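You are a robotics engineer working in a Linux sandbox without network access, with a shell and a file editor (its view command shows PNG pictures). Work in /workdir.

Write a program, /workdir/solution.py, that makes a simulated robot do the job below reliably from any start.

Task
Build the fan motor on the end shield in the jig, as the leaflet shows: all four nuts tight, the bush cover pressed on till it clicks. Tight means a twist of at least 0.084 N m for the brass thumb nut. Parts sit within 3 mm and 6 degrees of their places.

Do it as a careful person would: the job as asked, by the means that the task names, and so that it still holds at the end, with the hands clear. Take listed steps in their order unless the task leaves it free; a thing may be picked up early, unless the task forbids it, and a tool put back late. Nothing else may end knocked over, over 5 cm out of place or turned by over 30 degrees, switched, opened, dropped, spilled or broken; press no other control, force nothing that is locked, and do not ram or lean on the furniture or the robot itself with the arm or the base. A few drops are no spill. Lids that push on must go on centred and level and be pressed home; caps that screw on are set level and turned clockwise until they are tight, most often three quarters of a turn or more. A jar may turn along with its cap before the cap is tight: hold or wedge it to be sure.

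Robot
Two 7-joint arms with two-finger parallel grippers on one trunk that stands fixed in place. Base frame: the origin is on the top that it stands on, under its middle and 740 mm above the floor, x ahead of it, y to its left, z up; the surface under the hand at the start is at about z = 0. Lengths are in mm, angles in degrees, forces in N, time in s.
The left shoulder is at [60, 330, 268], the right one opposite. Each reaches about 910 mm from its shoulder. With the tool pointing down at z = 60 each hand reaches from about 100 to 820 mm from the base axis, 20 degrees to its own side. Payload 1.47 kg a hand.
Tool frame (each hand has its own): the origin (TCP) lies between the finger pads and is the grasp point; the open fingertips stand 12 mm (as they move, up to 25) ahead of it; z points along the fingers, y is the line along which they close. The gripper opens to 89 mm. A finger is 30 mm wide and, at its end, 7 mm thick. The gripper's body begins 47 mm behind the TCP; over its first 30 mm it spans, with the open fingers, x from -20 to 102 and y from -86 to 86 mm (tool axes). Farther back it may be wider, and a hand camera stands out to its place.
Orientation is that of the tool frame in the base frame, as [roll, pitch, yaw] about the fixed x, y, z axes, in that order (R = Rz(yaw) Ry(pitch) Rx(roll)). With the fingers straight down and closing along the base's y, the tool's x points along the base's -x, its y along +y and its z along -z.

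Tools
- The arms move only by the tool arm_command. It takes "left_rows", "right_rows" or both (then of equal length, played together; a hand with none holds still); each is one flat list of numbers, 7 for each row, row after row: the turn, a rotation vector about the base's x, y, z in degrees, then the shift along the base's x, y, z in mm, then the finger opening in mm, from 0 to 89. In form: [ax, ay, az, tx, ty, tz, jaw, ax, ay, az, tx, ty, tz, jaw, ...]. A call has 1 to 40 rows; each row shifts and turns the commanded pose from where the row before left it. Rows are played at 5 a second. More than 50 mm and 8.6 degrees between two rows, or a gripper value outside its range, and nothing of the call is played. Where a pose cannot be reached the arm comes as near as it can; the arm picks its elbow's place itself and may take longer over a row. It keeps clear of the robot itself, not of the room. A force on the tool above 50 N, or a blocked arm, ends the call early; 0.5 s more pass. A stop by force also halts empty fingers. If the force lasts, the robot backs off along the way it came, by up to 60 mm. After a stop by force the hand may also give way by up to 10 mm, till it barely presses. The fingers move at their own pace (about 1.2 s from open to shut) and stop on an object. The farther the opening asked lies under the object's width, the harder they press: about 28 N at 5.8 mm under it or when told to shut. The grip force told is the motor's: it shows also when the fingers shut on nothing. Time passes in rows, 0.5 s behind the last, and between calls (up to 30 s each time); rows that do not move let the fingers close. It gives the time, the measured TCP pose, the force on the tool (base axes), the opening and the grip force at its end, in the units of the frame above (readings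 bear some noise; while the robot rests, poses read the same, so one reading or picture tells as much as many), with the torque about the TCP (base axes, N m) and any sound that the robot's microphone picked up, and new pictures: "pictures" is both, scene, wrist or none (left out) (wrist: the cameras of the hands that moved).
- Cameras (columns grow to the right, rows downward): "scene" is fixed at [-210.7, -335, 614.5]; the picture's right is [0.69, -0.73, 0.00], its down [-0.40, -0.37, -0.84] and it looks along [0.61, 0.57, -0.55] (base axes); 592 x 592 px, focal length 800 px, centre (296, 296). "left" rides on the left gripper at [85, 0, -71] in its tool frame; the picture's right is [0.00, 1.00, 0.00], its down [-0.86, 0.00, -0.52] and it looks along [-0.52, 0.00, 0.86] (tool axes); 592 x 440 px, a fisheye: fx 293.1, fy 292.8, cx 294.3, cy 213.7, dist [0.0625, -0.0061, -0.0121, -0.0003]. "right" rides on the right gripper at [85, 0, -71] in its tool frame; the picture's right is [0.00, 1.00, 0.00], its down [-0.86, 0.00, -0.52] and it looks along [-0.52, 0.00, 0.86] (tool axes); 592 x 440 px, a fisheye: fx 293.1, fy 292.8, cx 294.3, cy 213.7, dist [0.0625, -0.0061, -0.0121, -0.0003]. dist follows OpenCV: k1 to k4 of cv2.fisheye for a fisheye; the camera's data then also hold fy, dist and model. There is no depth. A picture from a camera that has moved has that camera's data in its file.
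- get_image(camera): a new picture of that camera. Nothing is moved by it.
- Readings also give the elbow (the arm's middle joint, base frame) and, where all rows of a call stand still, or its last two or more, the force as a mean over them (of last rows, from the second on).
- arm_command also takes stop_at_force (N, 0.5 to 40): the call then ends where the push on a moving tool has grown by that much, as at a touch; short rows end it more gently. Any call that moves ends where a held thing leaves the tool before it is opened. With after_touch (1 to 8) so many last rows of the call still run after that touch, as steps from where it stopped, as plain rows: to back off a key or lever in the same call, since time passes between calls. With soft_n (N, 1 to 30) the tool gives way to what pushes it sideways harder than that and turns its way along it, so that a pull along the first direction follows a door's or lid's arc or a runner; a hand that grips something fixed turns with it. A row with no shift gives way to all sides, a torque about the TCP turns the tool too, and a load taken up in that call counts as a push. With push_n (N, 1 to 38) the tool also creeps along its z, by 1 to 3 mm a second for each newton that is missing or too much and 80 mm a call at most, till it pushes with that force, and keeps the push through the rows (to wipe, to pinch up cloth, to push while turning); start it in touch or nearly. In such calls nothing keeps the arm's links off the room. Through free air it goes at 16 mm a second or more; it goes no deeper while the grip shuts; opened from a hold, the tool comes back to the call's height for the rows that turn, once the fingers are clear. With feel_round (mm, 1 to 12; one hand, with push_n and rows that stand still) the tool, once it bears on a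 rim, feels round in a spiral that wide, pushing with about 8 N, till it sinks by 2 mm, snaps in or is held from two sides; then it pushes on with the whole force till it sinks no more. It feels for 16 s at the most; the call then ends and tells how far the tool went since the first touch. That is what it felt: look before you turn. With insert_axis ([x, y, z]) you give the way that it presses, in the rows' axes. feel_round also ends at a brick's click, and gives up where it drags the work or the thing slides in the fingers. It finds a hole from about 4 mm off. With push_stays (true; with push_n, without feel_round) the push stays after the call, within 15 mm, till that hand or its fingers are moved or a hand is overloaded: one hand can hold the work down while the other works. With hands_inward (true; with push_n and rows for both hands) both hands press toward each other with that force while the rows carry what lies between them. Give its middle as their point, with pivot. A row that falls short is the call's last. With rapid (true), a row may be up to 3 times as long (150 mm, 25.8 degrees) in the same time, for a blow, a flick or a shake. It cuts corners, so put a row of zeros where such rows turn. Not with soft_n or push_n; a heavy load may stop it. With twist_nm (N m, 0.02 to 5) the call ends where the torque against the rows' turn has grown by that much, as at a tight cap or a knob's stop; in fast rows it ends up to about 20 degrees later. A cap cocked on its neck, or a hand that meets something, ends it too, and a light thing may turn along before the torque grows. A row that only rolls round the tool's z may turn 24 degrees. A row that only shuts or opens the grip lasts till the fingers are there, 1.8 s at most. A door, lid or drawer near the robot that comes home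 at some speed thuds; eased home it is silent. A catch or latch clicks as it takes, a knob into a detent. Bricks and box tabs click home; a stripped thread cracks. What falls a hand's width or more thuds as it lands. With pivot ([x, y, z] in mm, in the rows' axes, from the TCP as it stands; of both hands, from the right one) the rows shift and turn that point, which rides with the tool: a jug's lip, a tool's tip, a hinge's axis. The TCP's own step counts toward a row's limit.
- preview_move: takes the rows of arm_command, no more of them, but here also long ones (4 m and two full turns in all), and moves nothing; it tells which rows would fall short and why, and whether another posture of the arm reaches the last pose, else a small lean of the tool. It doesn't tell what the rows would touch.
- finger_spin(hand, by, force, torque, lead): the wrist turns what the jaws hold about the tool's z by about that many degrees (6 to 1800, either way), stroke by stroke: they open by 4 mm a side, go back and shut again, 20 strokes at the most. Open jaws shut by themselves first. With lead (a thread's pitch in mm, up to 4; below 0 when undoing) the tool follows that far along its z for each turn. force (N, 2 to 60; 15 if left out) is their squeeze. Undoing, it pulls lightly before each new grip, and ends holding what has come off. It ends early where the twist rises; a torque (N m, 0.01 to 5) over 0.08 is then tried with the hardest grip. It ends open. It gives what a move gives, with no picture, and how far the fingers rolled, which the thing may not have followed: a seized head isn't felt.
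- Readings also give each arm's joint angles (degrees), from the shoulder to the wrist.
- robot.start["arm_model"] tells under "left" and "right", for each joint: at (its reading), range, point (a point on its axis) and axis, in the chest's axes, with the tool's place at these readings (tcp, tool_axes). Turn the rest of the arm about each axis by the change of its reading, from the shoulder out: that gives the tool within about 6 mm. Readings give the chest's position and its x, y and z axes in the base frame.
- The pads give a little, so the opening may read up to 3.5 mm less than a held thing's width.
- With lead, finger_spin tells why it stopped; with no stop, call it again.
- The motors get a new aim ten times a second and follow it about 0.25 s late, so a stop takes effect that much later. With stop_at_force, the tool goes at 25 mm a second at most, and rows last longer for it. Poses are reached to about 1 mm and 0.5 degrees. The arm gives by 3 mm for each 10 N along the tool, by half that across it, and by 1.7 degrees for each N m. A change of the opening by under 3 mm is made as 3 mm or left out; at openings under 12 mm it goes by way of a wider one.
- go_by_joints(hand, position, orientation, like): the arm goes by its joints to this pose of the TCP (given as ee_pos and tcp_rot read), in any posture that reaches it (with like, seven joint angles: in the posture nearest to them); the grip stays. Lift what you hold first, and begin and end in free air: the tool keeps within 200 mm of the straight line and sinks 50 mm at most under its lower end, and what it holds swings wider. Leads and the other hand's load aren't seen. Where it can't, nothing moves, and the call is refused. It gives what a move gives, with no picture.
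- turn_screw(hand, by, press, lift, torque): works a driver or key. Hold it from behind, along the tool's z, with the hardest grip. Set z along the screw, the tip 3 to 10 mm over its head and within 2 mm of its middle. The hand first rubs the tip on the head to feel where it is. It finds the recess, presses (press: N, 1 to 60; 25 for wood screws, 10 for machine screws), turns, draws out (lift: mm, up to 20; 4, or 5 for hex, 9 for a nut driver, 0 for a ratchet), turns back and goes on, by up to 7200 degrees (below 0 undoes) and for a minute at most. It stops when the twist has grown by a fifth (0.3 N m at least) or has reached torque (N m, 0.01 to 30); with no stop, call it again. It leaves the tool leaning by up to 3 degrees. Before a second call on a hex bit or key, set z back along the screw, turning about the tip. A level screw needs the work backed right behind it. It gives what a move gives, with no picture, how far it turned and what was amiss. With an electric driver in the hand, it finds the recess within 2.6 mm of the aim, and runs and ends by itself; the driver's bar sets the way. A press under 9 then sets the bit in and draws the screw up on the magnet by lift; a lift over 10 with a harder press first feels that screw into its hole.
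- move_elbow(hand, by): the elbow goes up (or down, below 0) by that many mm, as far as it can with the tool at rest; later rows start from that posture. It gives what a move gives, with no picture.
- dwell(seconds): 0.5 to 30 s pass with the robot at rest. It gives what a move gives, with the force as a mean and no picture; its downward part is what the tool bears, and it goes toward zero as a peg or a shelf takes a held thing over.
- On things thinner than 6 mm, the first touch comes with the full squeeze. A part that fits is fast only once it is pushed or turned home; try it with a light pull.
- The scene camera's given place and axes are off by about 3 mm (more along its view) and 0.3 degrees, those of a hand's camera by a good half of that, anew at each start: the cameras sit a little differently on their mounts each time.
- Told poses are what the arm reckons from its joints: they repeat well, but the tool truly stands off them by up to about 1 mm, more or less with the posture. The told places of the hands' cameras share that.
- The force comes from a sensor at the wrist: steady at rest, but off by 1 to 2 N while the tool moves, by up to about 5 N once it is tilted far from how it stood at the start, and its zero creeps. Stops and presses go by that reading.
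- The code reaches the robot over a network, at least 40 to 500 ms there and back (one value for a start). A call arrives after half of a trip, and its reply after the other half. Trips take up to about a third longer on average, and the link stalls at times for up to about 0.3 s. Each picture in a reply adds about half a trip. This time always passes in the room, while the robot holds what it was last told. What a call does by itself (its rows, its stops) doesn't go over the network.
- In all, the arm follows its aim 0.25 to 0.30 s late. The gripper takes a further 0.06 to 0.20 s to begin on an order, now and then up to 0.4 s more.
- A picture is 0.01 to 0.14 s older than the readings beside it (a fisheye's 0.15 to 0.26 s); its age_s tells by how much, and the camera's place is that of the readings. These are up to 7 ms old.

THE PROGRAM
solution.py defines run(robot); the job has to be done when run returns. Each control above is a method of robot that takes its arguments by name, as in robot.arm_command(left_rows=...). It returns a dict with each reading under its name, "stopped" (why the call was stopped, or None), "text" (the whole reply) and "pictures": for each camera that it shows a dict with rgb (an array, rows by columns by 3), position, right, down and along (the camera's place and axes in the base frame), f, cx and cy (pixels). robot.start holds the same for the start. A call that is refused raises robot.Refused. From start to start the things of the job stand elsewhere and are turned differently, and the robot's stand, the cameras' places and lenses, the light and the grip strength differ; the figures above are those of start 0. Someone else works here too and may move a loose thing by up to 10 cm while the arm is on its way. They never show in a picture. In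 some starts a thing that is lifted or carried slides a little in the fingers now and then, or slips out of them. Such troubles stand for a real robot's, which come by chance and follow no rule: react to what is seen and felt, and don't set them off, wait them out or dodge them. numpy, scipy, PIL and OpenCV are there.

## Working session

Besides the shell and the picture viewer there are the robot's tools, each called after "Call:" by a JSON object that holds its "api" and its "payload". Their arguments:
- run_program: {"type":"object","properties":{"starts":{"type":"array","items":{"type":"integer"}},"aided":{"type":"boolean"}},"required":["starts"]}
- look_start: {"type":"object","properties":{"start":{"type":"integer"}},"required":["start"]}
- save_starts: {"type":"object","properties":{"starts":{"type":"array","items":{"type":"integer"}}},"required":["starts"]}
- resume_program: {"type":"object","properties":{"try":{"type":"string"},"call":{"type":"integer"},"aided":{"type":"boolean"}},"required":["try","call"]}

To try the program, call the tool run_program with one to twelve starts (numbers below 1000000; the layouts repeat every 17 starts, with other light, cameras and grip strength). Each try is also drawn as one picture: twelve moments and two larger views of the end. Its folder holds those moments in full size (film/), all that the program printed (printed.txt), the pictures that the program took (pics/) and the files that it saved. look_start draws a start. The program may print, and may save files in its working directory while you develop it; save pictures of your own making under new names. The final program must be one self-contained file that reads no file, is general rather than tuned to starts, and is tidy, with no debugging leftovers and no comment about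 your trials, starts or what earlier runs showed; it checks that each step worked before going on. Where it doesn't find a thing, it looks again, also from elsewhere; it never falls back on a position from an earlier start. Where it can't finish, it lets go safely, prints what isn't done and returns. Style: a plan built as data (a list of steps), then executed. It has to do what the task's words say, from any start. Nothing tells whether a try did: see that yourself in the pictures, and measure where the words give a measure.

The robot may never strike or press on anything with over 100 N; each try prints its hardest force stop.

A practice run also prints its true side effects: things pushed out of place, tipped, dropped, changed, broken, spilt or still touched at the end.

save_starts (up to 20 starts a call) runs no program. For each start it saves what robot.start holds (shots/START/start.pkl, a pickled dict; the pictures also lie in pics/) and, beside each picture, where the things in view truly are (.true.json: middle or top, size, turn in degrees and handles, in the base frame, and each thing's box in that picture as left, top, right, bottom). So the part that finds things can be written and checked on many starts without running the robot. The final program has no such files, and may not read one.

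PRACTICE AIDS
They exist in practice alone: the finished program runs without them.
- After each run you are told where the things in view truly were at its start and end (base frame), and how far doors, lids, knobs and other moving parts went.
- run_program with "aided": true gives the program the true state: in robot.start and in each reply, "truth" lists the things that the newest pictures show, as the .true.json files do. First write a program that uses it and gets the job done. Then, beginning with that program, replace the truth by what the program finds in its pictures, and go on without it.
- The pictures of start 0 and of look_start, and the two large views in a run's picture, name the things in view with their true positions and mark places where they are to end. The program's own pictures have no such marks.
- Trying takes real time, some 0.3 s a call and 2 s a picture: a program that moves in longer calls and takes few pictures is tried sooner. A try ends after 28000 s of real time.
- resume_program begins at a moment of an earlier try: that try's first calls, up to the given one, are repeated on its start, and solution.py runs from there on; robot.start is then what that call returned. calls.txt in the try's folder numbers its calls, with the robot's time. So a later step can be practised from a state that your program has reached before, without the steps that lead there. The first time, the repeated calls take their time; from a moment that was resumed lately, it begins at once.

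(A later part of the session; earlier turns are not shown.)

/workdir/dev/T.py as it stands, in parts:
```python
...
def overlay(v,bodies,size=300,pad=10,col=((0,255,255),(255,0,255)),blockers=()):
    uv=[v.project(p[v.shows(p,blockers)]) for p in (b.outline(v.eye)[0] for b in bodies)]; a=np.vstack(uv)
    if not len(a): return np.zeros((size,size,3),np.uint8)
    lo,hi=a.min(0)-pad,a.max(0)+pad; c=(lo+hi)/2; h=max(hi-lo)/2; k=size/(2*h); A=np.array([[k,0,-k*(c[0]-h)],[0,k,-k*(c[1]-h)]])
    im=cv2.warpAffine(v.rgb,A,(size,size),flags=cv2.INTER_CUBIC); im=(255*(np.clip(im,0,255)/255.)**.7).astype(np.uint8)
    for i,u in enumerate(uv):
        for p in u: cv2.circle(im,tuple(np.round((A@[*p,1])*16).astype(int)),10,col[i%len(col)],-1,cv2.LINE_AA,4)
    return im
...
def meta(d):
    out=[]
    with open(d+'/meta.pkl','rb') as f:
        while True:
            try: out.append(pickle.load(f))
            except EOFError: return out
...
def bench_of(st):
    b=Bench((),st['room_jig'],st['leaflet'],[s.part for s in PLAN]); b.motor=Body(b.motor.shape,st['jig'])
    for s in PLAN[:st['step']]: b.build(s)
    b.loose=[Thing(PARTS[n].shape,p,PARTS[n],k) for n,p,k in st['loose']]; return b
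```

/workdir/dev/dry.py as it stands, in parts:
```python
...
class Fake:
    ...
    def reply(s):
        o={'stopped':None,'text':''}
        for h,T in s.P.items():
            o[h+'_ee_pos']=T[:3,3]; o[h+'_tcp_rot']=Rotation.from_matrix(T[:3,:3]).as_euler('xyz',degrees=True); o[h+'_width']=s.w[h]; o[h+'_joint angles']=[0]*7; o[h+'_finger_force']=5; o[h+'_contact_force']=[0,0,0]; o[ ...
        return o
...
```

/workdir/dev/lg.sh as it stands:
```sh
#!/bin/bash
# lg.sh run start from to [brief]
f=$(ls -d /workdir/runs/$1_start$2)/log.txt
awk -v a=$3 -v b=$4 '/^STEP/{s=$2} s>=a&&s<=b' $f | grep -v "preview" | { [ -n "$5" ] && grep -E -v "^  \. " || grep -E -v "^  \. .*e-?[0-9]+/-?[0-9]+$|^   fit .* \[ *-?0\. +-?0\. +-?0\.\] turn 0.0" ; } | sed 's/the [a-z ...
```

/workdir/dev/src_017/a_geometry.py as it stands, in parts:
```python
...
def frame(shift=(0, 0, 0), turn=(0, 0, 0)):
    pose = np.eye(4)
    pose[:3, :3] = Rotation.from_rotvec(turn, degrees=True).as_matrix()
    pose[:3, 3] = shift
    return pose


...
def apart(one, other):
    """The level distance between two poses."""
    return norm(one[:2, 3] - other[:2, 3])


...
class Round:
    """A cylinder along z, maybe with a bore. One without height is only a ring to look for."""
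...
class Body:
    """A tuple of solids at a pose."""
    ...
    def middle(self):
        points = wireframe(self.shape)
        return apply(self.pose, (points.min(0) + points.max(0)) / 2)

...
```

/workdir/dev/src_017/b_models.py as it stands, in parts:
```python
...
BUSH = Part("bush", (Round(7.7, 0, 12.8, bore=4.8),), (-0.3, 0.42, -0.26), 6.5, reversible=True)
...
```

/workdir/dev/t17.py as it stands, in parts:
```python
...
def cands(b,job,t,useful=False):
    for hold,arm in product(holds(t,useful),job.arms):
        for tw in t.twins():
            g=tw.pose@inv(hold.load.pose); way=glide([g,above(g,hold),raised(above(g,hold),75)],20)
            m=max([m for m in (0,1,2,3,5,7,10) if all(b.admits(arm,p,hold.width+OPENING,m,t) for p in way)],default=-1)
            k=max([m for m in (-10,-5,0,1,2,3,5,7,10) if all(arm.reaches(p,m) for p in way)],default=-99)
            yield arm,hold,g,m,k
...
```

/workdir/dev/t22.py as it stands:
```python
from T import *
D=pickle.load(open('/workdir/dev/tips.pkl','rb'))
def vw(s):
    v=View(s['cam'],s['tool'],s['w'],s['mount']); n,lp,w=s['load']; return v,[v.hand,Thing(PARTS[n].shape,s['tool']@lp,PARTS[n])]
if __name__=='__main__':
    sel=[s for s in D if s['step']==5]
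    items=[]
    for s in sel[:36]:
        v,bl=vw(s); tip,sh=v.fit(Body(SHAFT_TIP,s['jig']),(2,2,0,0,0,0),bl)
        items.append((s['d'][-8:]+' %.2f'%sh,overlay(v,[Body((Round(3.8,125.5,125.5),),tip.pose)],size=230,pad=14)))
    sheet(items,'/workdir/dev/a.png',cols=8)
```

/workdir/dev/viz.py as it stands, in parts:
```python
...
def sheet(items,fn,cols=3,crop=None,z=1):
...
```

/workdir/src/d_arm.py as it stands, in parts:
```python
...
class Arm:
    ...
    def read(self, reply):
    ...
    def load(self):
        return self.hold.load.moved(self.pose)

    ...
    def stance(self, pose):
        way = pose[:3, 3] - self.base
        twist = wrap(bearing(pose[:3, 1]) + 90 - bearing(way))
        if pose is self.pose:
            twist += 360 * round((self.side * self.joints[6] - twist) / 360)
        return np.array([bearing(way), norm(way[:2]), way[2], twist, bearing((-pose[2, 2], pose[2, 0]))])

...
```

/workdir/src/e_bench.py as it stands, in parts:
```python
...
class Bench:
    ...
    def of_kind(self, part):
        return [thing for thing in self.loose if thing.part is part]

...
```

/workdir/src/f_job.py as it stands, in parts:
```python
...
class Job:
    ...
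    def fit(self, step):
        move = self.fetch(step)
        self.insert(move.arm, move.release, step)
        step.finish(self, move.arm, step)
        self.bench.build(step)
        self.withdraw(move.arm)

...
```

View /workdir/dev/a.png

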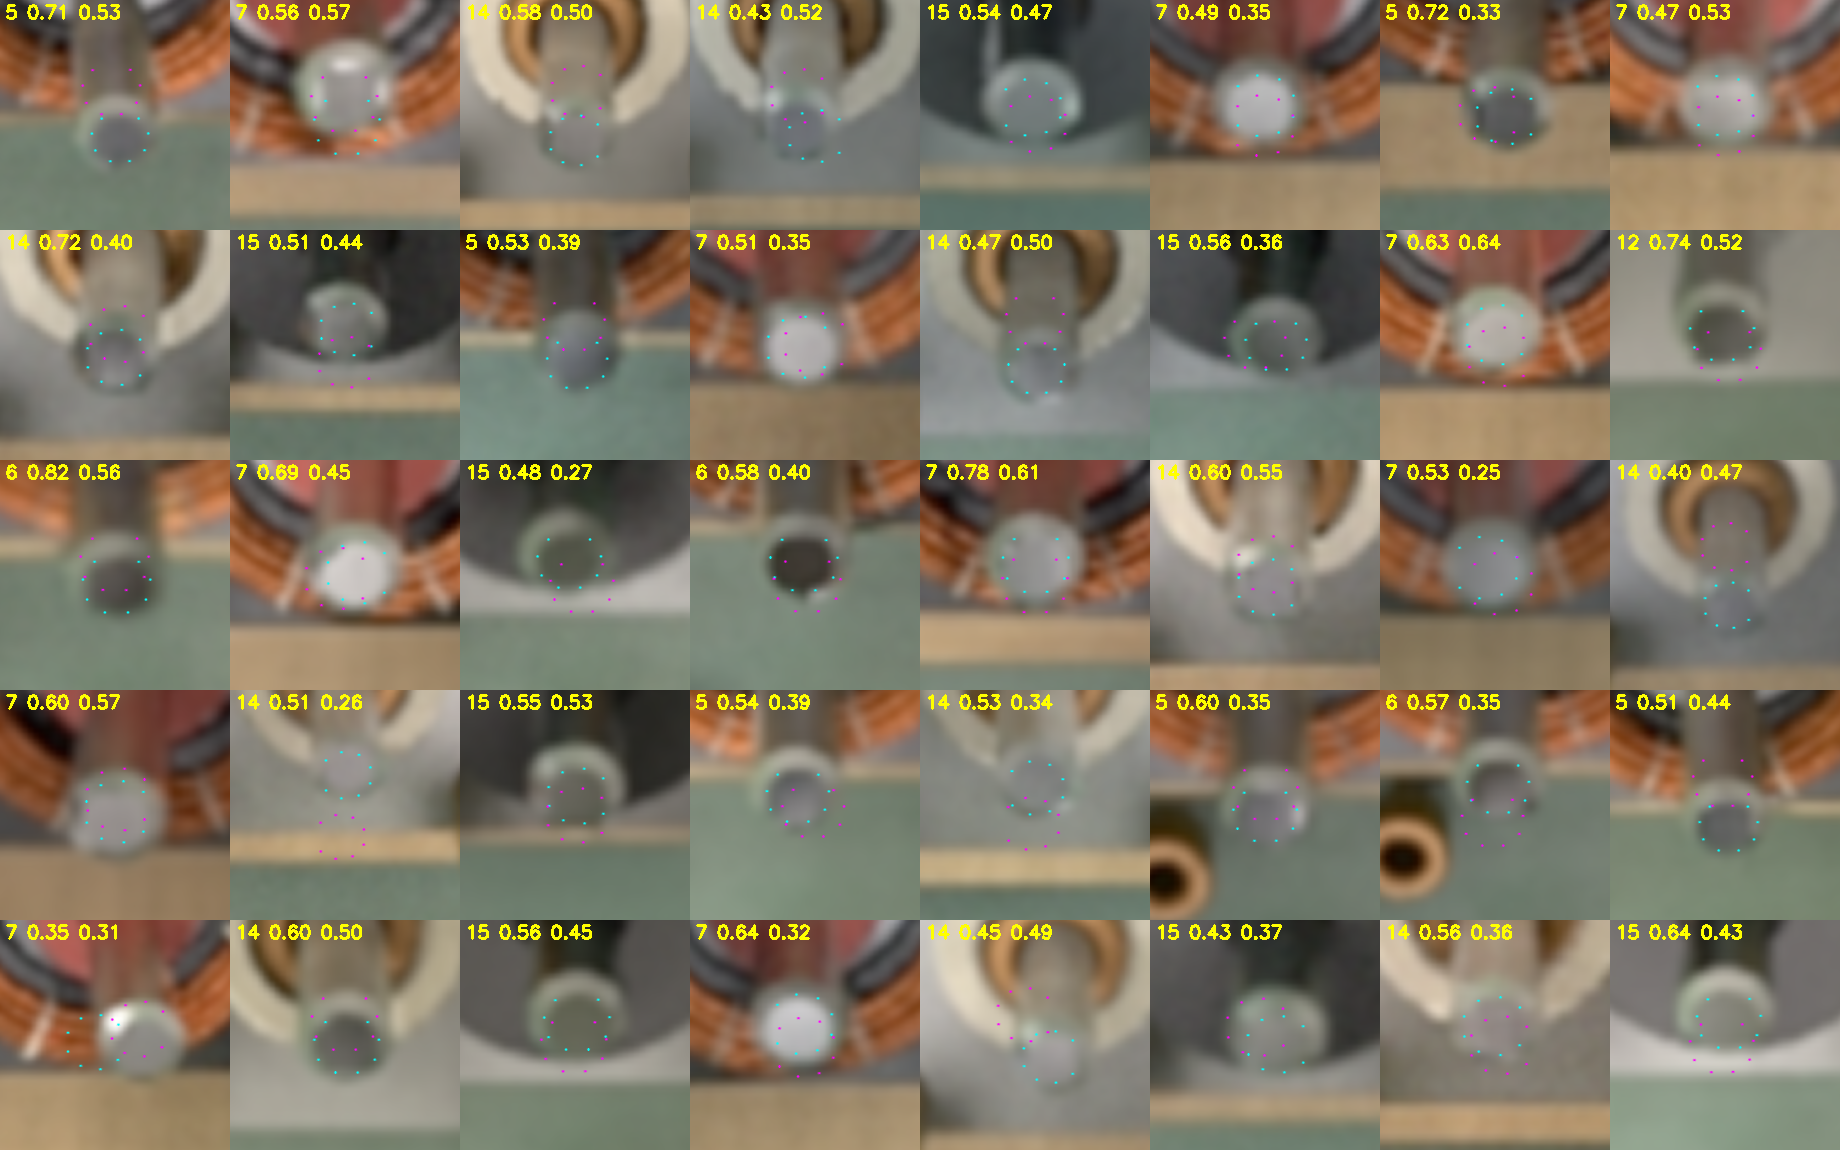

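```bash
cd /workdir; for f in runs/020_*/log.txt runs/017_*/log.txt; do awk -v f=$(basename $(dirname $f)) '/^STEP/{s=$2" "$3} /feel_ro/{n[s]++; o[s]=o[s]" "$(NF-2)$(NF-1)$NF} END{for(k in n) print f, k, n[k], o[k]}' $f; done | sort -k2,2n | cut -c1-150
```

```text
017_start6 0 capacitor 1  themeasuredone
017_start65 0 capacitor 1  themeasuredone
020_start108 0 capacitor 1  [-2.1,0.8,0.0]
020_start117 0 capacitor 1  themeasuredone
020_start86 0 capacitor 1  themeasuredone
020_start97 0 capacitor 1  [-1.2,1.7,0.1]
020_start98 0 capacitor 1  [0.7,1.5,0.0]
017_start52 1 bush 1  themeasuredone
017_start54 1 bush 1  themeasuredone
017_start56 1 bush 1  themeasuredone
017_start6 1 bush 1  [-1.5,0.0,-4.3]
017_start64 1 bush 1  themeasuredone
017_start65 1 bush 1  themeasuredone
017_start68 1 bush 1  themeasuredone
017_start70 1 bush 1  [-0.5,1.4,-4.1]
017_start77 1 bush 1  themeasuredone
017_start79 1 bush 1  themeasuredone
017_start84 1 bush 1  themeasuredone
020_start100 1 bush 1  themeasuredone
020_start101 1 bush 1  themeasuredone
020_start105 1 bush 1  themeasuredone
020_start108 1 bush 1  [0.2,0.2,-3.4]
020_start117 1 bush 1  themeasuredone
020_start86 1 bush 1  themeasuredone
020_start88 1 bush 1  themeasuredone
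020_start91 1 bush 1  themeasuredone
020_start92 1 bush 1  themeasuredone
020_start96 1 bush 1  themeasuredone
020_start97 1 bush 1  themeasuredone
020_start98 1 bush 1  [0.4,-1.4,-4.4]
017_start52 2 felt 1  [0.6,-0.2,0.1]
017_start54 2 felt 1  25.21.3e-1/3
017_start56 2 felt 1  themeasuredone
017_start6 2 felt 1  [-1.2,-0.7,0.0]
017_start65 2 felt 1  [-2.1,1.4,0.2]
017_start68 2 felt 1  [-3.9,1.0,0.0]
017_start77 2 felt 1  [0.2,-0.9,0.1]
017_start84 2 felt 1  themeasuredone
020_start100 2 felt 1  themeasuredone
020_start108 2 felt 1  [-0.4,-0.9,-3.7]
020_start98 2 felt 1  [-0.7,-1.0,-0.2]
017_start56 3 stator 1  themeasuredone
017_start84 3 stator 1  [-0.3,-0.6,-0.8]
020_start98 3 stator 1  themeasuredone
017_start52 4 rotor 1  [-0.9,1.8,-1.5]
017_start6 4 rotor 1  [-0.6,1.0,-1.7]
017_start64 4 rotor 1  [-0.8,0.9,-1.1]
017_start77 4 rotor 1  [-0.9,1.4,-1.6]
020_start108 4 rotor 1  [-0.7,0.5,-1.9]
020_start86 4 rotor 1  [-0.6,0.1,-1.4]
020_start91 4 rotor 1  [-0.5,-0.1,-1.4]
020_start96 4 rotor 1  [-1.9,1.5,-1.4]
020_start98 4 rotor 1  [-1.0,-1.2,-1.0]
020_start96 5 spacer 3  [0.8,0.7,-0.1] [-1.9,-2.8,0.1] [1.8,1.2,-0.3]
020_start96 6 washer 3  [-0.2,2.5,-2.5] [-0.2,1.7,-1.3] [0.0,-1.6,-0.1]
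017_start65 7 front 1  themeasuredone
017_start68 7 front 1  themeasuredone
020_start100 7 front 1  themeasuredone
020_start98 7 front 1  [-0.2,-1.8,-0.1]
017_start6 8 nut 1  themeasuredone
017_start64 8 nut 1  themeasuredone
017_start68 8 nut 1  [-2.6,-4.2,-2.1]
020_start100 8 nut 1  [-3.2,-5.0,-2.0]
020_start105 8 nut 1  themeasuredone
020_start117 8 nut 1  themeasuredone
020_start86 8 nut 1  [0.0,-2.3,-1.3]
020_start98 8 nut 1  themeasuredone
017_start54 9 nut 1  themeasuredone
017_start56 9 nut 1  themeasuredone
017_start6 9 nut 1  themeasuredone
017_start84 9 nut 1  [0.0,4.8,-1.7]
020_start108 9 nut 1  [0.4,0.0,-0.5]
020_start98 9 nut 1  [0.0,-0.9,-0.6]
017_start68 10 nut 1  [-0.7,0.3,-1.9]
017_start70 10 nut 1  themeasuredone
017_start52 11 nut 1  themeasuredone
017_start54 11 nut 1  themeasuredone
017_start56 11 nut 1  themeasuredone
017_start68 11 nut 2  themeasuredone themeasuredone
020_start101 11 nut 1  themeasuredone
020_start105 11 nut 1  themeasuredone
020_start108 11 nut 1  themeasuredone
020_start117 11 nut 1  themeasuredone
020_start91 11 nut 1  themeasuredone
020_start92 11 nut 1  themeasuredone
017_start52 12 bush 1  [-1.9,0.2,-3.3]
017_start56 12 bush 1  themeasuredone
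017_start64 12 bush 1  [-0.8,0.5,-4.5]
017_start65 12 bush 1  themeasuredone
017_start68 12 bush 1  [-2.2,-0.8,-4.6]
017_start70 12 bush 1  [-0.2,-0.3,-4.3]
017_start77 12 bush 1  [0.0,0.0,-3.0]
017_start79 12 bush 1  themeasuredone
017_start84 12 bush 1  [-0.5,0.7,-4.1]
020_start101 12 bush 1  [0.9,1.1,-4.0]
020_start105 12 bush 1  themeasuredone
020_start108 12 bush 1  themeasuredone
020_start117 12 bush 1  [-0.4,-1.3,-4.0]
020_start86 12 bush 1  [-0.6,1.6,-3.4]
020_start88 12 bush 1  [-1.7,-1.7,-4.4]
020_start91 12 bush 1  themeasuredone
020_start92 12 bush 1  themeasuredone
020_start97 12 bush 1  [1.1,0.1,-4.7]
017_start52 13 felt 1  [0.0,-1.0,0.1]
017_start56 13 felt 1  [-0.3,-0.3,-0.5]
017_start77 13 felt 1  themeasuredone
017_start84 13 felt 1  25.21.6e0/-1
020_start101 13 felt 1  [-2.6,1.5,0.0]
020_start117 13 felt 1  [1.3,0.2,0.0]
020_start86 13 felt 1  [0.9,0.3,0.1]
020_start88 13 felt 1  [0.5,1.1,0.1]
020_start92 13 felt 1  [0.1,3.4,1.3]
017_start64 14 cover 1  themeasuredone
017_start68 14 cover 1  themeasuredone
017_start70 14 cover 1  themeasuredone
017_start77 14 cover 1  themeasuredone
017_start84 14 cover 1  themeasuredone
020_start108 14 cover 1  themeasuredone
020_start88 14 cover 1  themeasuredone
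020_start92 14 cover 1  themeasuredone
017_start52 15 collar 1  themeasuredone
017_start64 15 collar 1  themeasuredone
017_start68 15 collar 1  themeasuredone
017_start77 15 collar 1  themeasuredone
017_start79 15 collar 2  themeasuredone [-2.0,2.3,-0.6]
017_start84 15 collar 1  themeasuredone
020_start101 15 collar 1  themeasuredone
020_start105 15 collar 1  [0.3,1.0,-0.9]
020_start108 15 collar 1  themeasuredone
020_start117 15 collar 1  themeasuredone
020_start86 15 collar 1  themeasuredone
020_start88 15 collar 1  [-2.8,0.0,-0.1]
020_start91 15 collar 1  themeasuredone
020_start92 15 collar 1  themeasuredone
020_start97 15 collar 1  themeasuredone
```

```bash
cd /workdir; cat > dev/t23.py <<'E'
from t22 import *
V=[vw(s) for s in D]
def tipfit(v,bl,jig,shape,hide,sway,sp=0.8,gap=1.2):
    bl=bl+([Body(hide,jig)] if hide else [])
    g=[(x,y,0) for x,y in product(np.arange(-3*gap,3.1*gap,gap),repeat=2) if np.hypot(x,y)<=sway]
    return max((v.fit(Body(shape,frame(d)@jig),(sp,sp,0,0,0,0),bl) for d in g),key=itemgetter(1))
VAR={'A':((Round(3.8,100,124.1),Round(2.7,125.5,125.5)),(Round(4,0,108),)),
 'B':((Round(3.8,124.1,124.1),Round(2.7,125.5,125.5)),None),
 'C':((Round(3.8,100,124.1),Round(2.7,125.5,125.5)),None),
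 'D':((Round(3.8,100,124.1),*[Round(r,125.5,125.5) for r in (2.6,2.8)]),(Round(4,0,108),))}
if __name__=='__main__':
    R={k:[tipfit(v,bl,s['jig'],*m,3.7 if s['step']<14 else 1.3) for s,(v,bl) in zip(D,V)] for k,m in VAR.items()}
    items=[]
    for i,s in enumerate(D):
        ps=[R[k][i][0].pose for k in VAR]
        if max(apart(a,b) for a in ps for b in ps)>0.9:
            items.append(('%d '%s['step']+' '.join('%d'%(100*R[k][i][1]) for k in VAR),overlay(V[i][0],[Body(VAR['A'][0][1:],p) for p in ps],size=300,pad=14,col=((0,255,255),(255,0,255),(255,255,0),(0,0,255)))))
    print(len(items))
    for k in VAR:
        off=np.array([s['tool'][:3,:3].T@(r[0].pose-s['jig'])[:3,3] for s,r in zip(D,R[k])]); late=np.array([s['step']>=14 for s in D])
        print(k,np.mean([r[1] for r in R[k]]).round(2),min(r[1] for r in R[k]).round(2),off[late].mean(0),off[late].std(0),off[~late].mean(0),off[~late].std(0))
    sheet(items[:30],'/workdir/dev/a.png',cols=6)
E
cd dev; export OMP_NUM_THREADS=1; time python3 t23.py
```

```text
32
A 0.67 0.32 [0.19 0.07 0.  ] [0.55 0.57 0.  ] [ 0.09  0.24 -0.  ] [0.98 0.85 0.  ]
B 0.72 0.35 [0.14 0.12 0.  ] [0.65 0.59 0.  ] [ 0.1   0.29 -0.  ] [0.98 0.88 0.  ]
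C 0.61 0.39 [0.35 0.1  0.  ] [0.69 0.61 0.  ] [ 0.25  0.22 -0.  ] [1.1  0.82 0.  ]
D 0.67 0.38 [0.19 0.1  0.  ] [0.65 0.58 0.  ] [ 0.07  0.26 -0.  ] [0.98 0.83 0.  ]
real	2m37.228s
user	2m33.806s
sys	0m1.465s
```

View /workdir/dev/a.png

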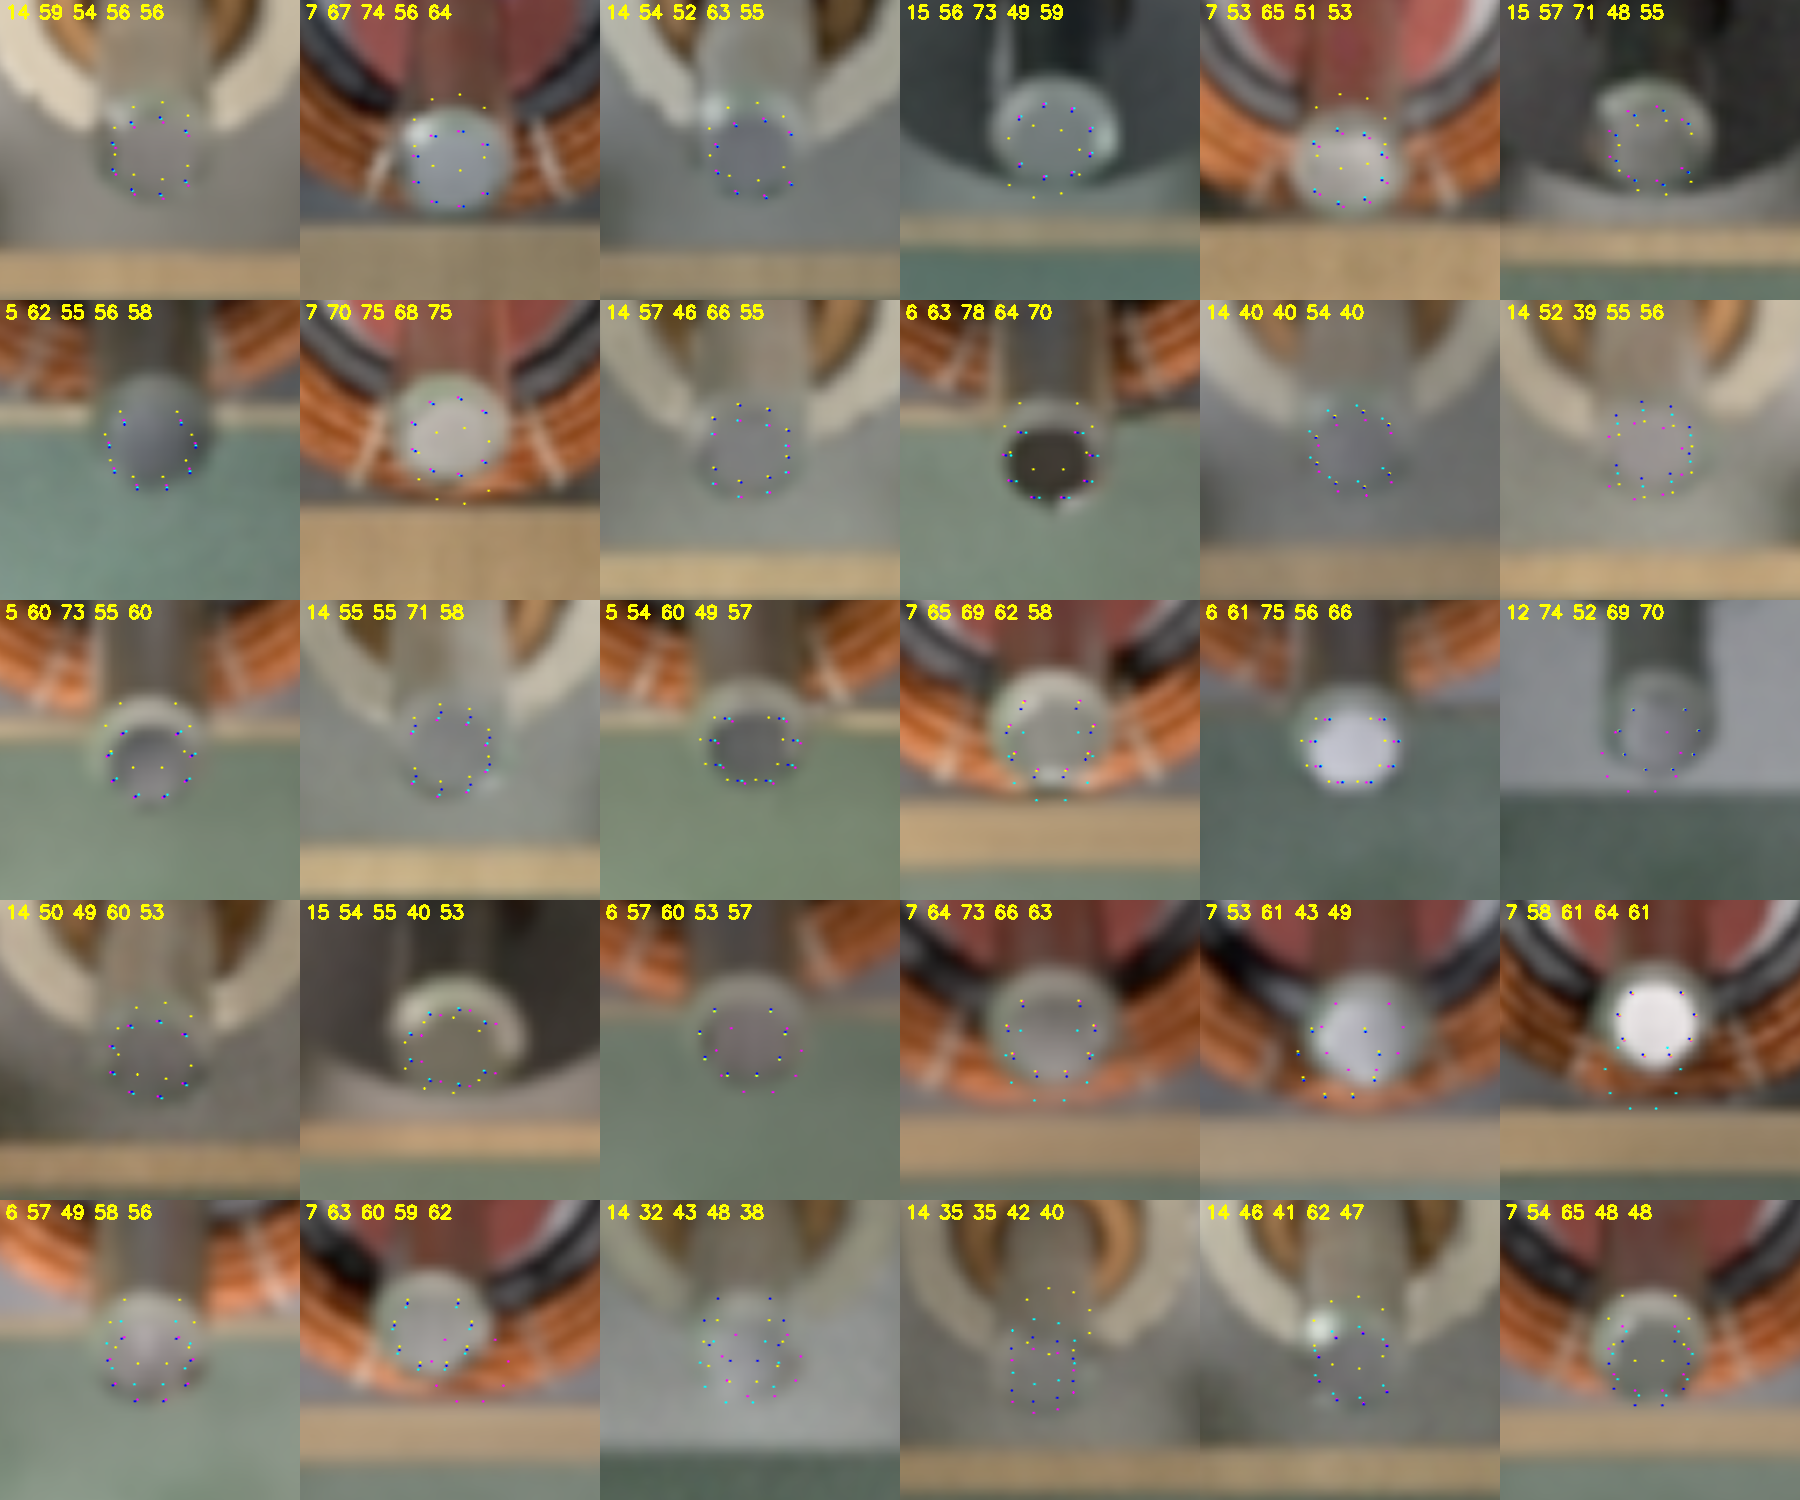

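```bash
cd /workdir; grep -E "^  \. (32[7-9]|33[0-6]|38[5-9]|39[01]|42[1-5]|47[4-9]|48[0-6]) " runs/020_start96/log.txt | cut -c1-200; grep -E "^(389|388|387)[ :.]" runs/020_start96/calls.txt | cut -c1-400;  grep -n -E "^  \. (27[5-9]|28[0-6]) " runs/020_start96/log.txt | cut -c1-200
```

```text
  . 327 606s l 1r j33 [690.8 598.8  58. ] F [0.2 0.  0.3] w 32.8 0.0 e-2/-3
  . 328 609s l 8r j33 stop_at=5 [690.7 599.1  26.6] F [-0.1 -0.3  0.2] w 32.8 0.0 e-2/-4
  . 329 611s l 6r j33 stop_at=2 [691.  599.1  24.5] F [ 0.1 -0.1  0.9] w 32.8 0.5 e-2/-3 TOUCH
  . 330 612s l 1r j33 [690.8 599.2  25.6] F [0.  0.  0.2] w 32.8 0.0 e-2/-4
  . 331 613s l 1r j0 [690.8 599.2  25.9] F [0.4 0.  0.7] w 20.8 27.1 e-2/-4
  . 332 614s l 3r j0 [690.8 599.2  26. ] F [0.2 0.  1.1] w 20.8 28.3 e-2/-4
  . 333 616s l 5r j0 [690.7 599.1  58.3] F [ 0.1 -0.1  0.2] w 20.3 27.5 e-2/-3
  . 335 618s l go_by_joints [635.4 437.5  87.7] F [0.1 0.2 0.3] w 20.3 28.1 e0/1
  . 336 620s l go_by_joints [544.5 313.3 115.4] F [0.4 0.  0.2] w 0.0 22.5 e1/1 heard: thud stopped (left hand): the held thing left the tool; the commanded pose is now the measured one
  . 386 679s l 9r j33 stop_at=5 [485.9 255.1  26.4] F [0.  0.  0.1] w 32.5 0.1 e0/1
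  . 387 681s l 6r j33 stop_at=2 [485.8 255.4  24.7] F [-0.2  0.   0.6] w 32.5 0.0 e0/1 TOUCH
  . 388 682s l 1r j33 [485.5 255.2  25.5] F [0.4 0.3 0.1] w 32.8 0.1 e0/1
  . 389 684s l 1r j0 [485.9 254.9  27.3] F [-0.3 -0.1  1.8] w 0.0 22.0 e0/1 stopped in row 1 (left hand): the held thing left the tool; the commanded pose is now the measured one
  . 390 685s l 3r j0 [486.  254.8  27.3] F [ 0.2 -0.3  0.4] w 0.0 21.9 e0/1
  . 391 686s l 1r j33 [486.  254.8  27.6] F [ 0.2 -0.3  1.4] w 32.8 0.1 e0/1
  . 421 717s l 8r j33 stop_at=5 [491.1 266.7  26.3] F [ 0.3 -0.1  0.3] w 32.8 0.0 e0/0
  . 422 719s l 6r j33 stop_at=2 [490.9 266.5  24.9] F [-0.1  0.   0.6] w 32.8 0.2 e0/-0 TOUCH
  . 423 720s l 1r j33 [491.2 266.8  25.7] F [0.2 0.1 0.3] w 32.8 0.1 e0/-0
  . 424 722s l 1r j0 [491.3 266.5  27.2] F [-0.1  0.1  1.4] w 0.0 22.0 e0/-0 stopped in row 1 (left hand): the held thing left the tool; the commanded pose is now the measured one
  . 425 723s l 3r j0 [491.5 266.4  27.2] F [ 0.4 -0.1  0.8] w 0.0 22.7 e0/-0 stopped in row 3 (left hand): the held thing left the tool; the commanded pose is now the measured one
  . 474 774s l 8r j33 stop_at=5 [497.5 279.   26.5] F [0.1 0.  0.2] w 32.5 0.1 e0/0
  . 475 776s l 6r j33 stop_at=2 [497.6 279.3  24.6] F [0.2 0.  0.7] w 32.5 0.0 e0/0 TOUCH
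  . 476 776s l 1r j33 [497.5 279.1  25.9] F [0.1 0.  0.1] w 32.5 0.0 e0/0
  . 477 778s l 1r j0 [497.5 279.1  26.1] F [-0.2  0.   1. ] w 20.8 28.0 e0/0
  . 478 780s l 3r j0 [497.5 279.1  26.1] F [-0.2  0.1  1.1] w 20.8 28.1 e0/0
  . 479 781s l 5r j0 [496.8 278.   58.5] F [0.4 0.1 0.1] w 20.8 28.1 e1/1
  . 481 783s l 2r j0 [495.3 277.  110. ] F [ 0.2 -0.1  0. ] w 20.8 28.5 e1/0
  . 482 784s l 1r j0 [495.8 277.  109.9] F [ 0.3 -0.1  0.1] w 20.8 27.5 e1/0
  . 483 785s l go_by_joints [406.4 225.1 140.3] F [0.5 0.  0. ] w 20.8 27.5 e1/-1
  . 484 787s l go_by_joints [313.4 201.3 170.9] F [ 0.3 -0.1  0. ] w 20.8 28.3 e0/-1
  . 485 788s l 2r j0 picture=wrist [313.7 201.3 170.8] F [ 0.5 -0.1  0.2] w 20.3 27.5 e0/-2
  . 486 790s l 1r j0 [331.  186.  170.6] F [ 0.1 -0.3  0.3] w 0.0 22.7 e1/-3 heard: thud stopped in row 1 (left hand): the held thing left the tool; the commanded pose is now the measured one
387 680.6 s arm_command
388 681.6 s arm_command
389 683.6 s arm_command
255:  . 275 495s l go_by_joints [529.3 218.7  78.4] F [-0.1 -0.3  0.1] w 32.8 0.1 e0/0
256:  . 276 496s l 2r j33 picture=wrist [529.4 218.8  78.5] F [ 0.  -0.5  0. ] w 32.8 0.1 e0/0
259:  . 280 499s l 9r j33 stop_at=5 [528.9 218.6  44.2] F [ 0.1 -0.3  0.2] w 32.8 0.1 e0/1
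260:  . 281 501s l 1r j0 [528.9 218.6  44.4] F [ 0.3 -0.2  0.7] w 20.8 27.8 e0/1
261:  . 282 502s l 3r j0 [528.9 218.6  44.4] F [ 0.  -0.2  0.6] w 20.8 28.0 e0/1
262:  . 283 504s l 5r j0 [529.4 218.8  78.6] F [-0.1 -0.3  0.3] w 20.8 27.6 e0/0
263:  . 285 506s l 2r j0 [528.4 219.2 127.9] F [-0.1 -0.3  0.1] w 20.8 27.8 e1/0
264:  . 286 507s l go_by_joints [419.7 198.2 149.3] F [ 0.3 -0.1  0.1] w 20.8 28.0 e4/-4
```

```bash
cd /workdir; cat dev/t17.py; cat dev/dry.py; W=200 dev/lg.sh 020 100 8 8 | head -70
```

```text
import sys; sys.argv=sys.argv[:1]+[]; exec(open('/workdir/dev/dry.py').read())
def setup(L,upto):
    r=Fake(); job=r.job=Job(r); j=TR.jig(L); J=frame((*j[:2],0),(0,0,j[2]))
    b=job.bench=Bench(job.arms,J,leaflet_true(L),[s.part for s in PLAN])
    b.loose+=[t.settled() for t in tthings(TR.things(L)) if not t.on_post]
    for st in PLAN[:upto]: b.build(st)
    return job,b
def cands(b,job,t,useful=False):
    for hold,arm in product(holds(t,useful),job.arms):
        for tw in t.twins():
            g=tw.pose@inv(hold.load.pose); way=glide([g,above(g,hold),raised(above(g,hold),75)],20)
            m=max([m for m in (0,1,2,3,5,7,10) if all(b.admits(arm,p,hold.width+OPENING,m,t) for p in way)],default=-1)
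            k=max([m for m in (-10,-5,0,1,2,3,5,7,10) if all(arm.reaches(p,m) for p in way)],default=-99)
            yield arm,hold,g,m,k
if __name__=='__main__':
  job,b=setup(6,11); t=min(b.of_kind(NUT),key=lambda t:norm(t.middle-(165,-322,6)))
  for arm,hold,g,m,k in cands(b,job,t):
    if m>=0 and k>-99: print(arm.name[0],arm.stance(g).round(),'w%.0f'%hold.width,'aside %.0f'%hold.load.middle[0],'clear',m,'reach',k)
import sys; exec(open('/workdir/dev/T.py').read())
import kin; _m=pickle.load(open('/workdir/shots/0/start.pkl','rb'))['arm_model']; KIN={h:kin.Kin(_m[h]) for h in ('left','right')}
class Fake:
    Refused=OSError
    def __init__(s):
        s.P={'left':hand_pose((321,260,340),-15),'right':hand_pose((321,-260,340),15)}; s.w={'left':88,'right':88}; s.n=0; s.start=s.reply()
    def reply(s):
        o={'stopped':None,'text':''}
        for h,T in s.P.items():
            o[h+'_ee_pos']=T[:3,3]; o[h+'_tcp_rot']=Rotation.from_matrix(T[:3,:3]).as_euler('xyz',degrees=True); o[h+'_width']=s.w[h]; o[h+'_joint angles']=[0]*7; o[h+'_finger_force']=5; o[h+'_contact_force']=[0,0,0]; o[h+'_elbow']=np.array([60,330 if h=='left' else -330,500])
        return o
    def arm_command(s,left_rows=None,right_rows=None,**k):
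        h='left' if left_rows else 'right'; R=np.reshape(left_rows or right_rows,(-1,7)); assert len(R)<=40
        for r in R:
            assert norm(r[:3])<8.6 and norm(r[3:6])<50
            T=s.P[h].copy(); T[:3,:3]=frame(turn=r[:3])[:3,:3]@T[:3,:3]; T[:3,3]+=r[3:6]; s.P[h]=T; s.n+=1
        s.w[h]=max(R[-1,6],s.held); return s.reply()
    held=0; hops=0; worst=(0,); lim=np.zeros(7); j6=(180,0); gap=(99,)
    def go_by_joints(s,hand,position,orientation,like):
        T=frame(position,Rotation.from_euler('xyz',orientation,degrees=True).as_rotvec(degrees=True)); arm=s.job.arms[hand=='right']
        q0,q1=np.array(arm.posture(s.P[hand])),np.array(like); K=KIN[hand]; M=K.fk(q1)[0]
        if stride(M,T)>8: print('IK off',round(stride(M,T)),arm.stance(T).round(),q1.round())
        a,b=arm.stance(s.P[hand].copy()),arm.stance(T); A0=K.fk(q0)[0]
        for u in (.25,.5,.75):
            Q=K.fk(q0+(q1-q0)*u)[0]; N=arm.pose_at(*(a+(b-a)*u)); d=max(norm(apply(Q,p)-apply(N,p)) for p in [(0,0,25),(110,0,-80)])
            s.worst=max(s.worst,(round(d),a.round().tolist(),b.round().tolist()))
            for m in (0,3,6):
                if not s.job.bench.admits(arm,Q,arm.width,m) or arm.hold and not s.job.bench.is_clear([arm.hold.load.moved(Q)],m): s.gap=min(s.gap,(m,a.round().tolist(),b.round().tolist())); break
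        s.lim=np.maximum(s.lim,abs(q1)); s.j6=min(s.j6[0],q1[5]),max(s.j6[1],q1[5]); s.hops+=1; s.P[hand]=T; return s.reply()
    def preview_move(s,**k): return {'text':'ok'}
def dry(L):
    r=Fake(); job=r.job=Job(r); j=TR.jig(L); J=frame((*j[:2],0),(0,0,j[2]))
    b=job.bench=Bench(job.arms,J,leaflet_true(L),[s.part for s in PLAN])
    b.loose+=[t for t in tthings(TR.things(L)) if not t.on_post]
    b.loose=[t.settled() if not t.on_post else t for t in b.loose]
    if b.missing(): print('missing',[p.name for p in b.missing()])
    for a in job.arms:
        a.home=next(p for p in [a.pose_at(az*a.side,260,340) for az in range(60,-46,-15)] if b.admits(a,p,88,40)); job.park(a)
    out=[f'L{L} homes %d %d'%tuple(a.stance(a.home)[0] for a in job.arms)]
    Arm.look=lambda s:None; b.inspect=lambda v,t:t; job.check_load=lambda a:None
    global hollowness
    hollowness=lambda v,n: FLIP and n.lying
    take=job.take
    def tk(t,m):
        r.held=m.hold.width; ok=take(t,m); g=m.arm.stance(m.grasp); e=m.arm.stance(m.release)
        if ok and (V or not(m.hold.useful and (t.upright or t.part is NUT))): out.append(f"{t.part.name[:5]} {m.arm.name[0]} {'use' if m.hold.useful else 'SHIFT'} {g.round().astype(int).tolist()}>{e.round().astype(int).tolist()}")
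        return ok
    job.take=tk
    t0=time.process_time()
    for st in PLAN:
        try:
            if not any(t.part is st.part for t in b.loose): raise Trouble('none')
            m=job.fetch(st); a=m.arm
            job.travel(a,b.lookout(m.release,a.hold)); a.follow([raised(m.release,a.pose[2,3]-m.release[2,3]),m.release]); a.let_go(st.slack); b.build(st); job.withdraw(a)
        except Trouble as e:
            out.append(f'!! {st.part.name}: {e}'); b.build(st)
            for a in job.arms: a.hold=None; r.P[a.name]=a.home; a.read(r.reply())
    print(('\n   ' if V else ' | ').join(out),'| cpu %.0f rows %d hops %d'%(time.process_time()-t0,r.n,r.hops),*(['\n     dev',r.worst,'gap',r.gap,'lim',r.lim.round(),np.round(r.j6)] if os.environ.get('K') else []),flush=True)
V=int(os.environ.get('V',0)); FLIP=bool(int(os.environ.get('FLIP',0)))
for L in map(int,sys.argv[1:]): dry(L)
STEP 8 nut call 332 t 507 real 1039
 INSPECT nut@[220.4 440.    6.3] ax[0.94, -0.33, 0.0] yaw-19 -> nut@[220.3 439.7   6.3] ax[0.94, -0.34, 0.0] yaw-20 score 1.01 TRUE [221.0, 440.0, 7.0] yaw -19.0 tilt 90 z [0.0, 13.0]
 TAKE l use nut@[220.3 439.7   6.3] ax[0.94, -0.34, 0.0] yaw-20 [ 32. 201.  27. -52.  -0.] > [ 63. 394.  28. -61.  68.]
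 OPEN_END 0.83 true True
  . 351 526s l move_elbow by=200 [230.4 436.2  67.5] F [ 0.8 -0.2 -0.4] w 24.4 0.0 e-11/29 left hand out of reach, approached as far as the arm can: row 1
 INSPECT nut@[219.8 439.9   6.3] ax[-0.94, 0.34, 0.0] yaw160 -> nut@[220.1 439.7   6.3] ax[-0.94, 0.34, 0.0] yaw160 score 1.01 TRUE [221.0, 440.0, 7.0] yaw -19.0 tilt 90 z [0.0, 13.0]
 TAKE l SHIFT nut@[220.1 439.7   6.3] ax[-0.94, 0.34, 0.0] yaw160 [ 34. 196.  29. -54. -10.] > [  5. 320.  29.  91. -10.]
  . 367 547s l 16r j0 stop_at=2 [379.1 358.8  29.1] F [0.3 0.  0.5] w 12.8 28.1 e4/-4 TOUCH
 INSPECT nut@[379.5 355.3   6.3] ax[0.1, -0.99, 0.0] yaw26 -> nut@[381.2 356.9   6.3] ax[0.1, -0.99, 0.0] yaw26 score 0.67 TRUE [381.0, 356.0, 7.0] yaw 6.0 tilt 90 z [-1.0, 15.0]
 TAKE l use nut@[381.2 356.9   6.3] ax[0.1, -0.99, 0.0] yaw26 [  3. 323.  27. -87.  -0.] > [-35. 394.  28.  61.  68.]
  . 391 580s l 16r j0 stop_at=2 [381.3 101.7  26.4] F [ 0.9 -0.4  0.4] w 12.5 27.5 e1/15 TOUCH
 INSPECT nut@[394.6 108.2   8.5] up yaw26 -> nut@[390.9 106.1   8.5] up yaw26 score 0.67 TRUE [391.0, 106.0, 9.0] yaw -170.0 tilt 0 z [0.0, 17.0]
 TAKE l use nut@[390.9 106.1   8.5] up yaw26 [-34. 400.  32.   0.  -0.] > [-13. 171. 116.  13.   0.]
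   fit nut share 0.73 [-0.  -0.1 -0.2] turn 0.0
 LOAD shift [0. 0. 0.] lean -0.0 nut@[210.4 292.1 153.5] up yaw-90 TRUE [211.0, 292.0, 153.0] yaw -136.0 tilt 0 z [145.0, 162.0]
   fit 41 share 0.69 [ 0.5  0.1 -0. ] turn 0.1
  . 418 613s l 12r j0 stop_at=4 [227.4 291.8 125.8] F [ 0.  -0.7  0.2] w 12.5 28.0 e-1/4 TOUCH
  . 419 631s l 3r j0 push_n=8 feel_ro=2.5 [224.1 286.6 118.3] F [6.2 5.9 5.8] w 12.8 28.3 e1/-3 : [-3.2, -5.0, -2.0]
 INSERTED height 2.1 off [-2.7 -4.7  2.1]
  . 420 693s l finger_spin by=1800 lead=0.7 torque=0.12 [227.1 291.1 115.2] F [ 0.4 -0.4  0.2] w 20.0 0.1 e-29/121 fingers rolled: 1050.0 strokes: 7
  . 421 754s l finger_spin by=1800 lead=0.7 torque=0.12 [225.6 291.6 112.5] F [ 0.1  0.1 -0.1] w 20.0 0.0 e22/-88 fingers rolled: 900.0 strokes: 6
  . 422 757s l finger_spin by=1800 lead=0.7 torque=0.12 [226.1 290.9 112.8] F [ 0.  -1.4  0. ] w 12.5 28.1 e22/-90 fingers rolled: 0.0 strokes: 0 stopped: the wrist has no room to roll
  . 423 759s l finger_spin by=1800 lead=0.7 torque=0.12 [226.1 290.9 112.8] F [-0.1 -1.2 -0.2] w 12.5 27.7 e22/-90 fingers rolled: 0.0 strokes: 0 stopped: the wrist has no room to roll
  . 424 761s l finger_spin by=1800 lead=0.7 torque=0.12 [226.1 290.9 112.8] F [-0.1 -1.2  0. ] w 12.5 28.3 e22/-89 fingers rolled: 0.0 strokes: 0 stopped: the wrist has no room to roll
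 TROUBLE fit the nut does not get tight
  . 426 764s l move_elbow by=200 [225.9 291.3 170.2] F [ 0.3 -0.5  0.2] w 11.9 0.1 e0/-4 left hand out of reach, approached as far as the arm can: row 1
END t 769 real 1735
```

```bash
cd /workdir; cat > dev/t24.py <<'E'
import sys; A=sys.argv[1:]; exec(open('/workdir/dev/t17.py').read().split("if __name__")[0])
def from_run(d,step):
    st=[m for m in meta(d) if m['kind']=='step' and m['state']['step']==step][-1]['state']
    r=Fake(); job=r.job=Job(r); b=job.bench=bench_of(st); b.arms=job.arms
    for a,h in zip(job.arms,st['homes']): a.home=h; r.P[a.name]=h; a.read(r.reply())
    return job,b
if __name__=='__main__':
  job,b=from_run('/workdir/runs/020_start98',12); t=b.of_kind(BUSH)[0]; print(t.middle,[(x.part.name,x.middle.round()) for x in b.loose])
  for useful in (True,False):
   for arm,hold,g,m,k in cands(b,job,t,useful):
    if m>=0 and k>-99 and (arm.name=='right' or m>=2 and k>=2): print(arm.name[0],useful,arm.stance(g).round(),'w%.0f'%hold.width,'aside %.0f'%hold.load.middle[0],'clear',m,'reach',k)
E
cd dev; python3 t24.py; grep -h "TAKE . SHIFT bush" ../runs/0*_start*/log.txt
```

```text
[ 99.02 257.36   6.4 ] [('felt ring', array([369., 293.,  23.])), ('collar', array([358.,   4.,   8.])), ('cover', array([ 379., -361.,    8.])), ('bush', array([ 99., 257.,   6.]))]
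r False [  85.  577.   29. -145.  -10.] w15 aside -10 clear 0 reach -5
r False [  86.  582.   30. -161.  -20.] w15 aside 2 clear 0 reach -10
r False [  86.  583.   30. -146.  -20.] w15 aside 2 clear 3 reach -5
r False [  86.  588.   34. -146.  -30.] w15 aside 13 clear 1 reach -5
l False [-62.  92.  31.   2. -30.] w15 aside 4 clear 3 reach 10
r False [  86.  579.   31. -161.  -30.] w15 aside 4 clear 1 reach -10
r False [  86.  580.   31. -146.  -30.] w15 aside 4 clear 3 reach -5
r False [  85.  582.   31. -131.  -30.] w15 aside 4 clear 0 reach 3
l False [-62.  87.  34. -13. -40.] w15 aside 14 clear 2 reach 10
l False [-62.  87.  34.   2. -40.] w15 aside 14 clear 3 reach 10
r False [  86.  584.   34. -161.  -40.] w15 aside 14 clear 2 reach -10
r False [  86.  585.   34. -146.  -40.] w15 aside 14 clear 3 reach -5
r False [  86.  586.   34. -131.  -40.] w15 aside 14 clear 1 reach 3
r False [ 86. 585.  34.  34.  40.] w15 aside -14 clear 1 reach 1
r False [ 86. 580.  32.   4.  50.] w15 aside -14 clear 0 reach 1
r False [ 86. 581.  32.  19.  50.] w15 aside -14 clear 3 reach 1
r False [ 86. 582.  32.  34.  50.] w15 aside -14 clear 7 reach 1
r False [ 86. 583.  32.  49.  50.] w15 aside -14 clear 3 reach 1
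r False [ 85. 585.  32.  64.  50.] w15 aside -14 clear 0 reach 1
 TAKE l SHIFT bush@[-37.9 286.7   6.4] ax[0.0, 0.0, 1.0] yaw0 [-156.  117.   31.    6.  -30.] > [ 76. 280.  31. -88. -30.]
 TAKE l SHIFT bush@[197.  216.2   6.4] ax[0.0, 0.0, 1.0] yaw-0 [-40. 182.  31.  -5. -10.] > [-50. 283.  31.   0. -10.]
 TAKE l SHIFT bush@[188.9 250.4   6.4] ax[0.0, 0.0, 1.0] yaw-0 [-32. 165.  29.   2. -10.] > [-32. 290.  29.  43. -10.]
 TAKE l SHIFT bush@[197.1 216.3   6.4] ax[0.0, 0.0, 1.0] yaw-0 [-40. 182.  31.  -5. -10.] > [-50. 283.  31.   0. -10.]
 TAKE r SHIFT bush@[221.1 267.    6.4] ax[0.0, 0.0, 1.0] yaw-0 [  74.  612.   29. -119.  -10.] > [ 54. 454.  29.   0. -10.]
 TAKE l SHIFT bush@[ 99.1 257.    6.4] ax[0.0, 0.0, 1.0] yaw-0 [-62.  93.  31.   2. -30.] > [-72. 275.  31. 118. -30.]
 TAKE l SHIFT bush@[182.4 219.4   6.4] ax[0.0, 0.0, 1.0] yaw-0 [-42. 168.  31. -18. -10.] > [-66. 283.  31.   0. -10.]
 TAKE l SHIFT bush@[156.6 246.6   6.4] ax[0.0, 0.0, 1.0] yaw-0 [-41. 125.  34.  -4. -20.] > [-50. 277.  34.   0. -20.]
 TAKE l SHIFT bush@[182.3 219.4   6.4] ax[0.0, 0.0, 1.0] yaw-0 [-42. 168.  31. -18. -10.] > [-10. 283.  31.   0. -10.]
 TAKE l SHIFT bush@[174.6 231.9   6.4] ax[0.0, 0.0, 1.0] yaw-0 [-40. 144.  33.  -5. -10.] > [-58. 273.  33.   0. -10.]
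 TAKE l SHIFT bush@[-35.6 288.5   6.4] ax[0.0, 0.0, 1.0] yaw-0 [-155.  114.   31.   20.  -30.] > [ 76. 280.  31. -88. -30.]
 TAKE l SHIFT bush@[156.  246.8   6.4] ax[0.0, 0.0, 1.0] yaw0 [-41. 124.  34.  -4. -20.] > [-50. 277.  34.   0. -20.]
 TAKE l SHIFT bush@[174.3 232.    6.4] ax[0.0, 0.0, 1.0] yaw-0 [-40. 144.  33.  -5. -10.] > [-58. 273.  33.   0. -10.]
 TAKE l SHIFT bush@[-35.8 289.5   6.4] ax[0.0, 0.0, 1.0] yaw-0 [-155.  113.   31.   20.  -30.] > [ 84. 280.  31. -88. -30.]
 TAKE l SHIFT bush@[188.5 250.    6.4] ax[0.0, 0.0, 1.0] yaw-0 [-32. 165.  29.   2. -10.] > [-32. 290.  29.  43. -10.]
```

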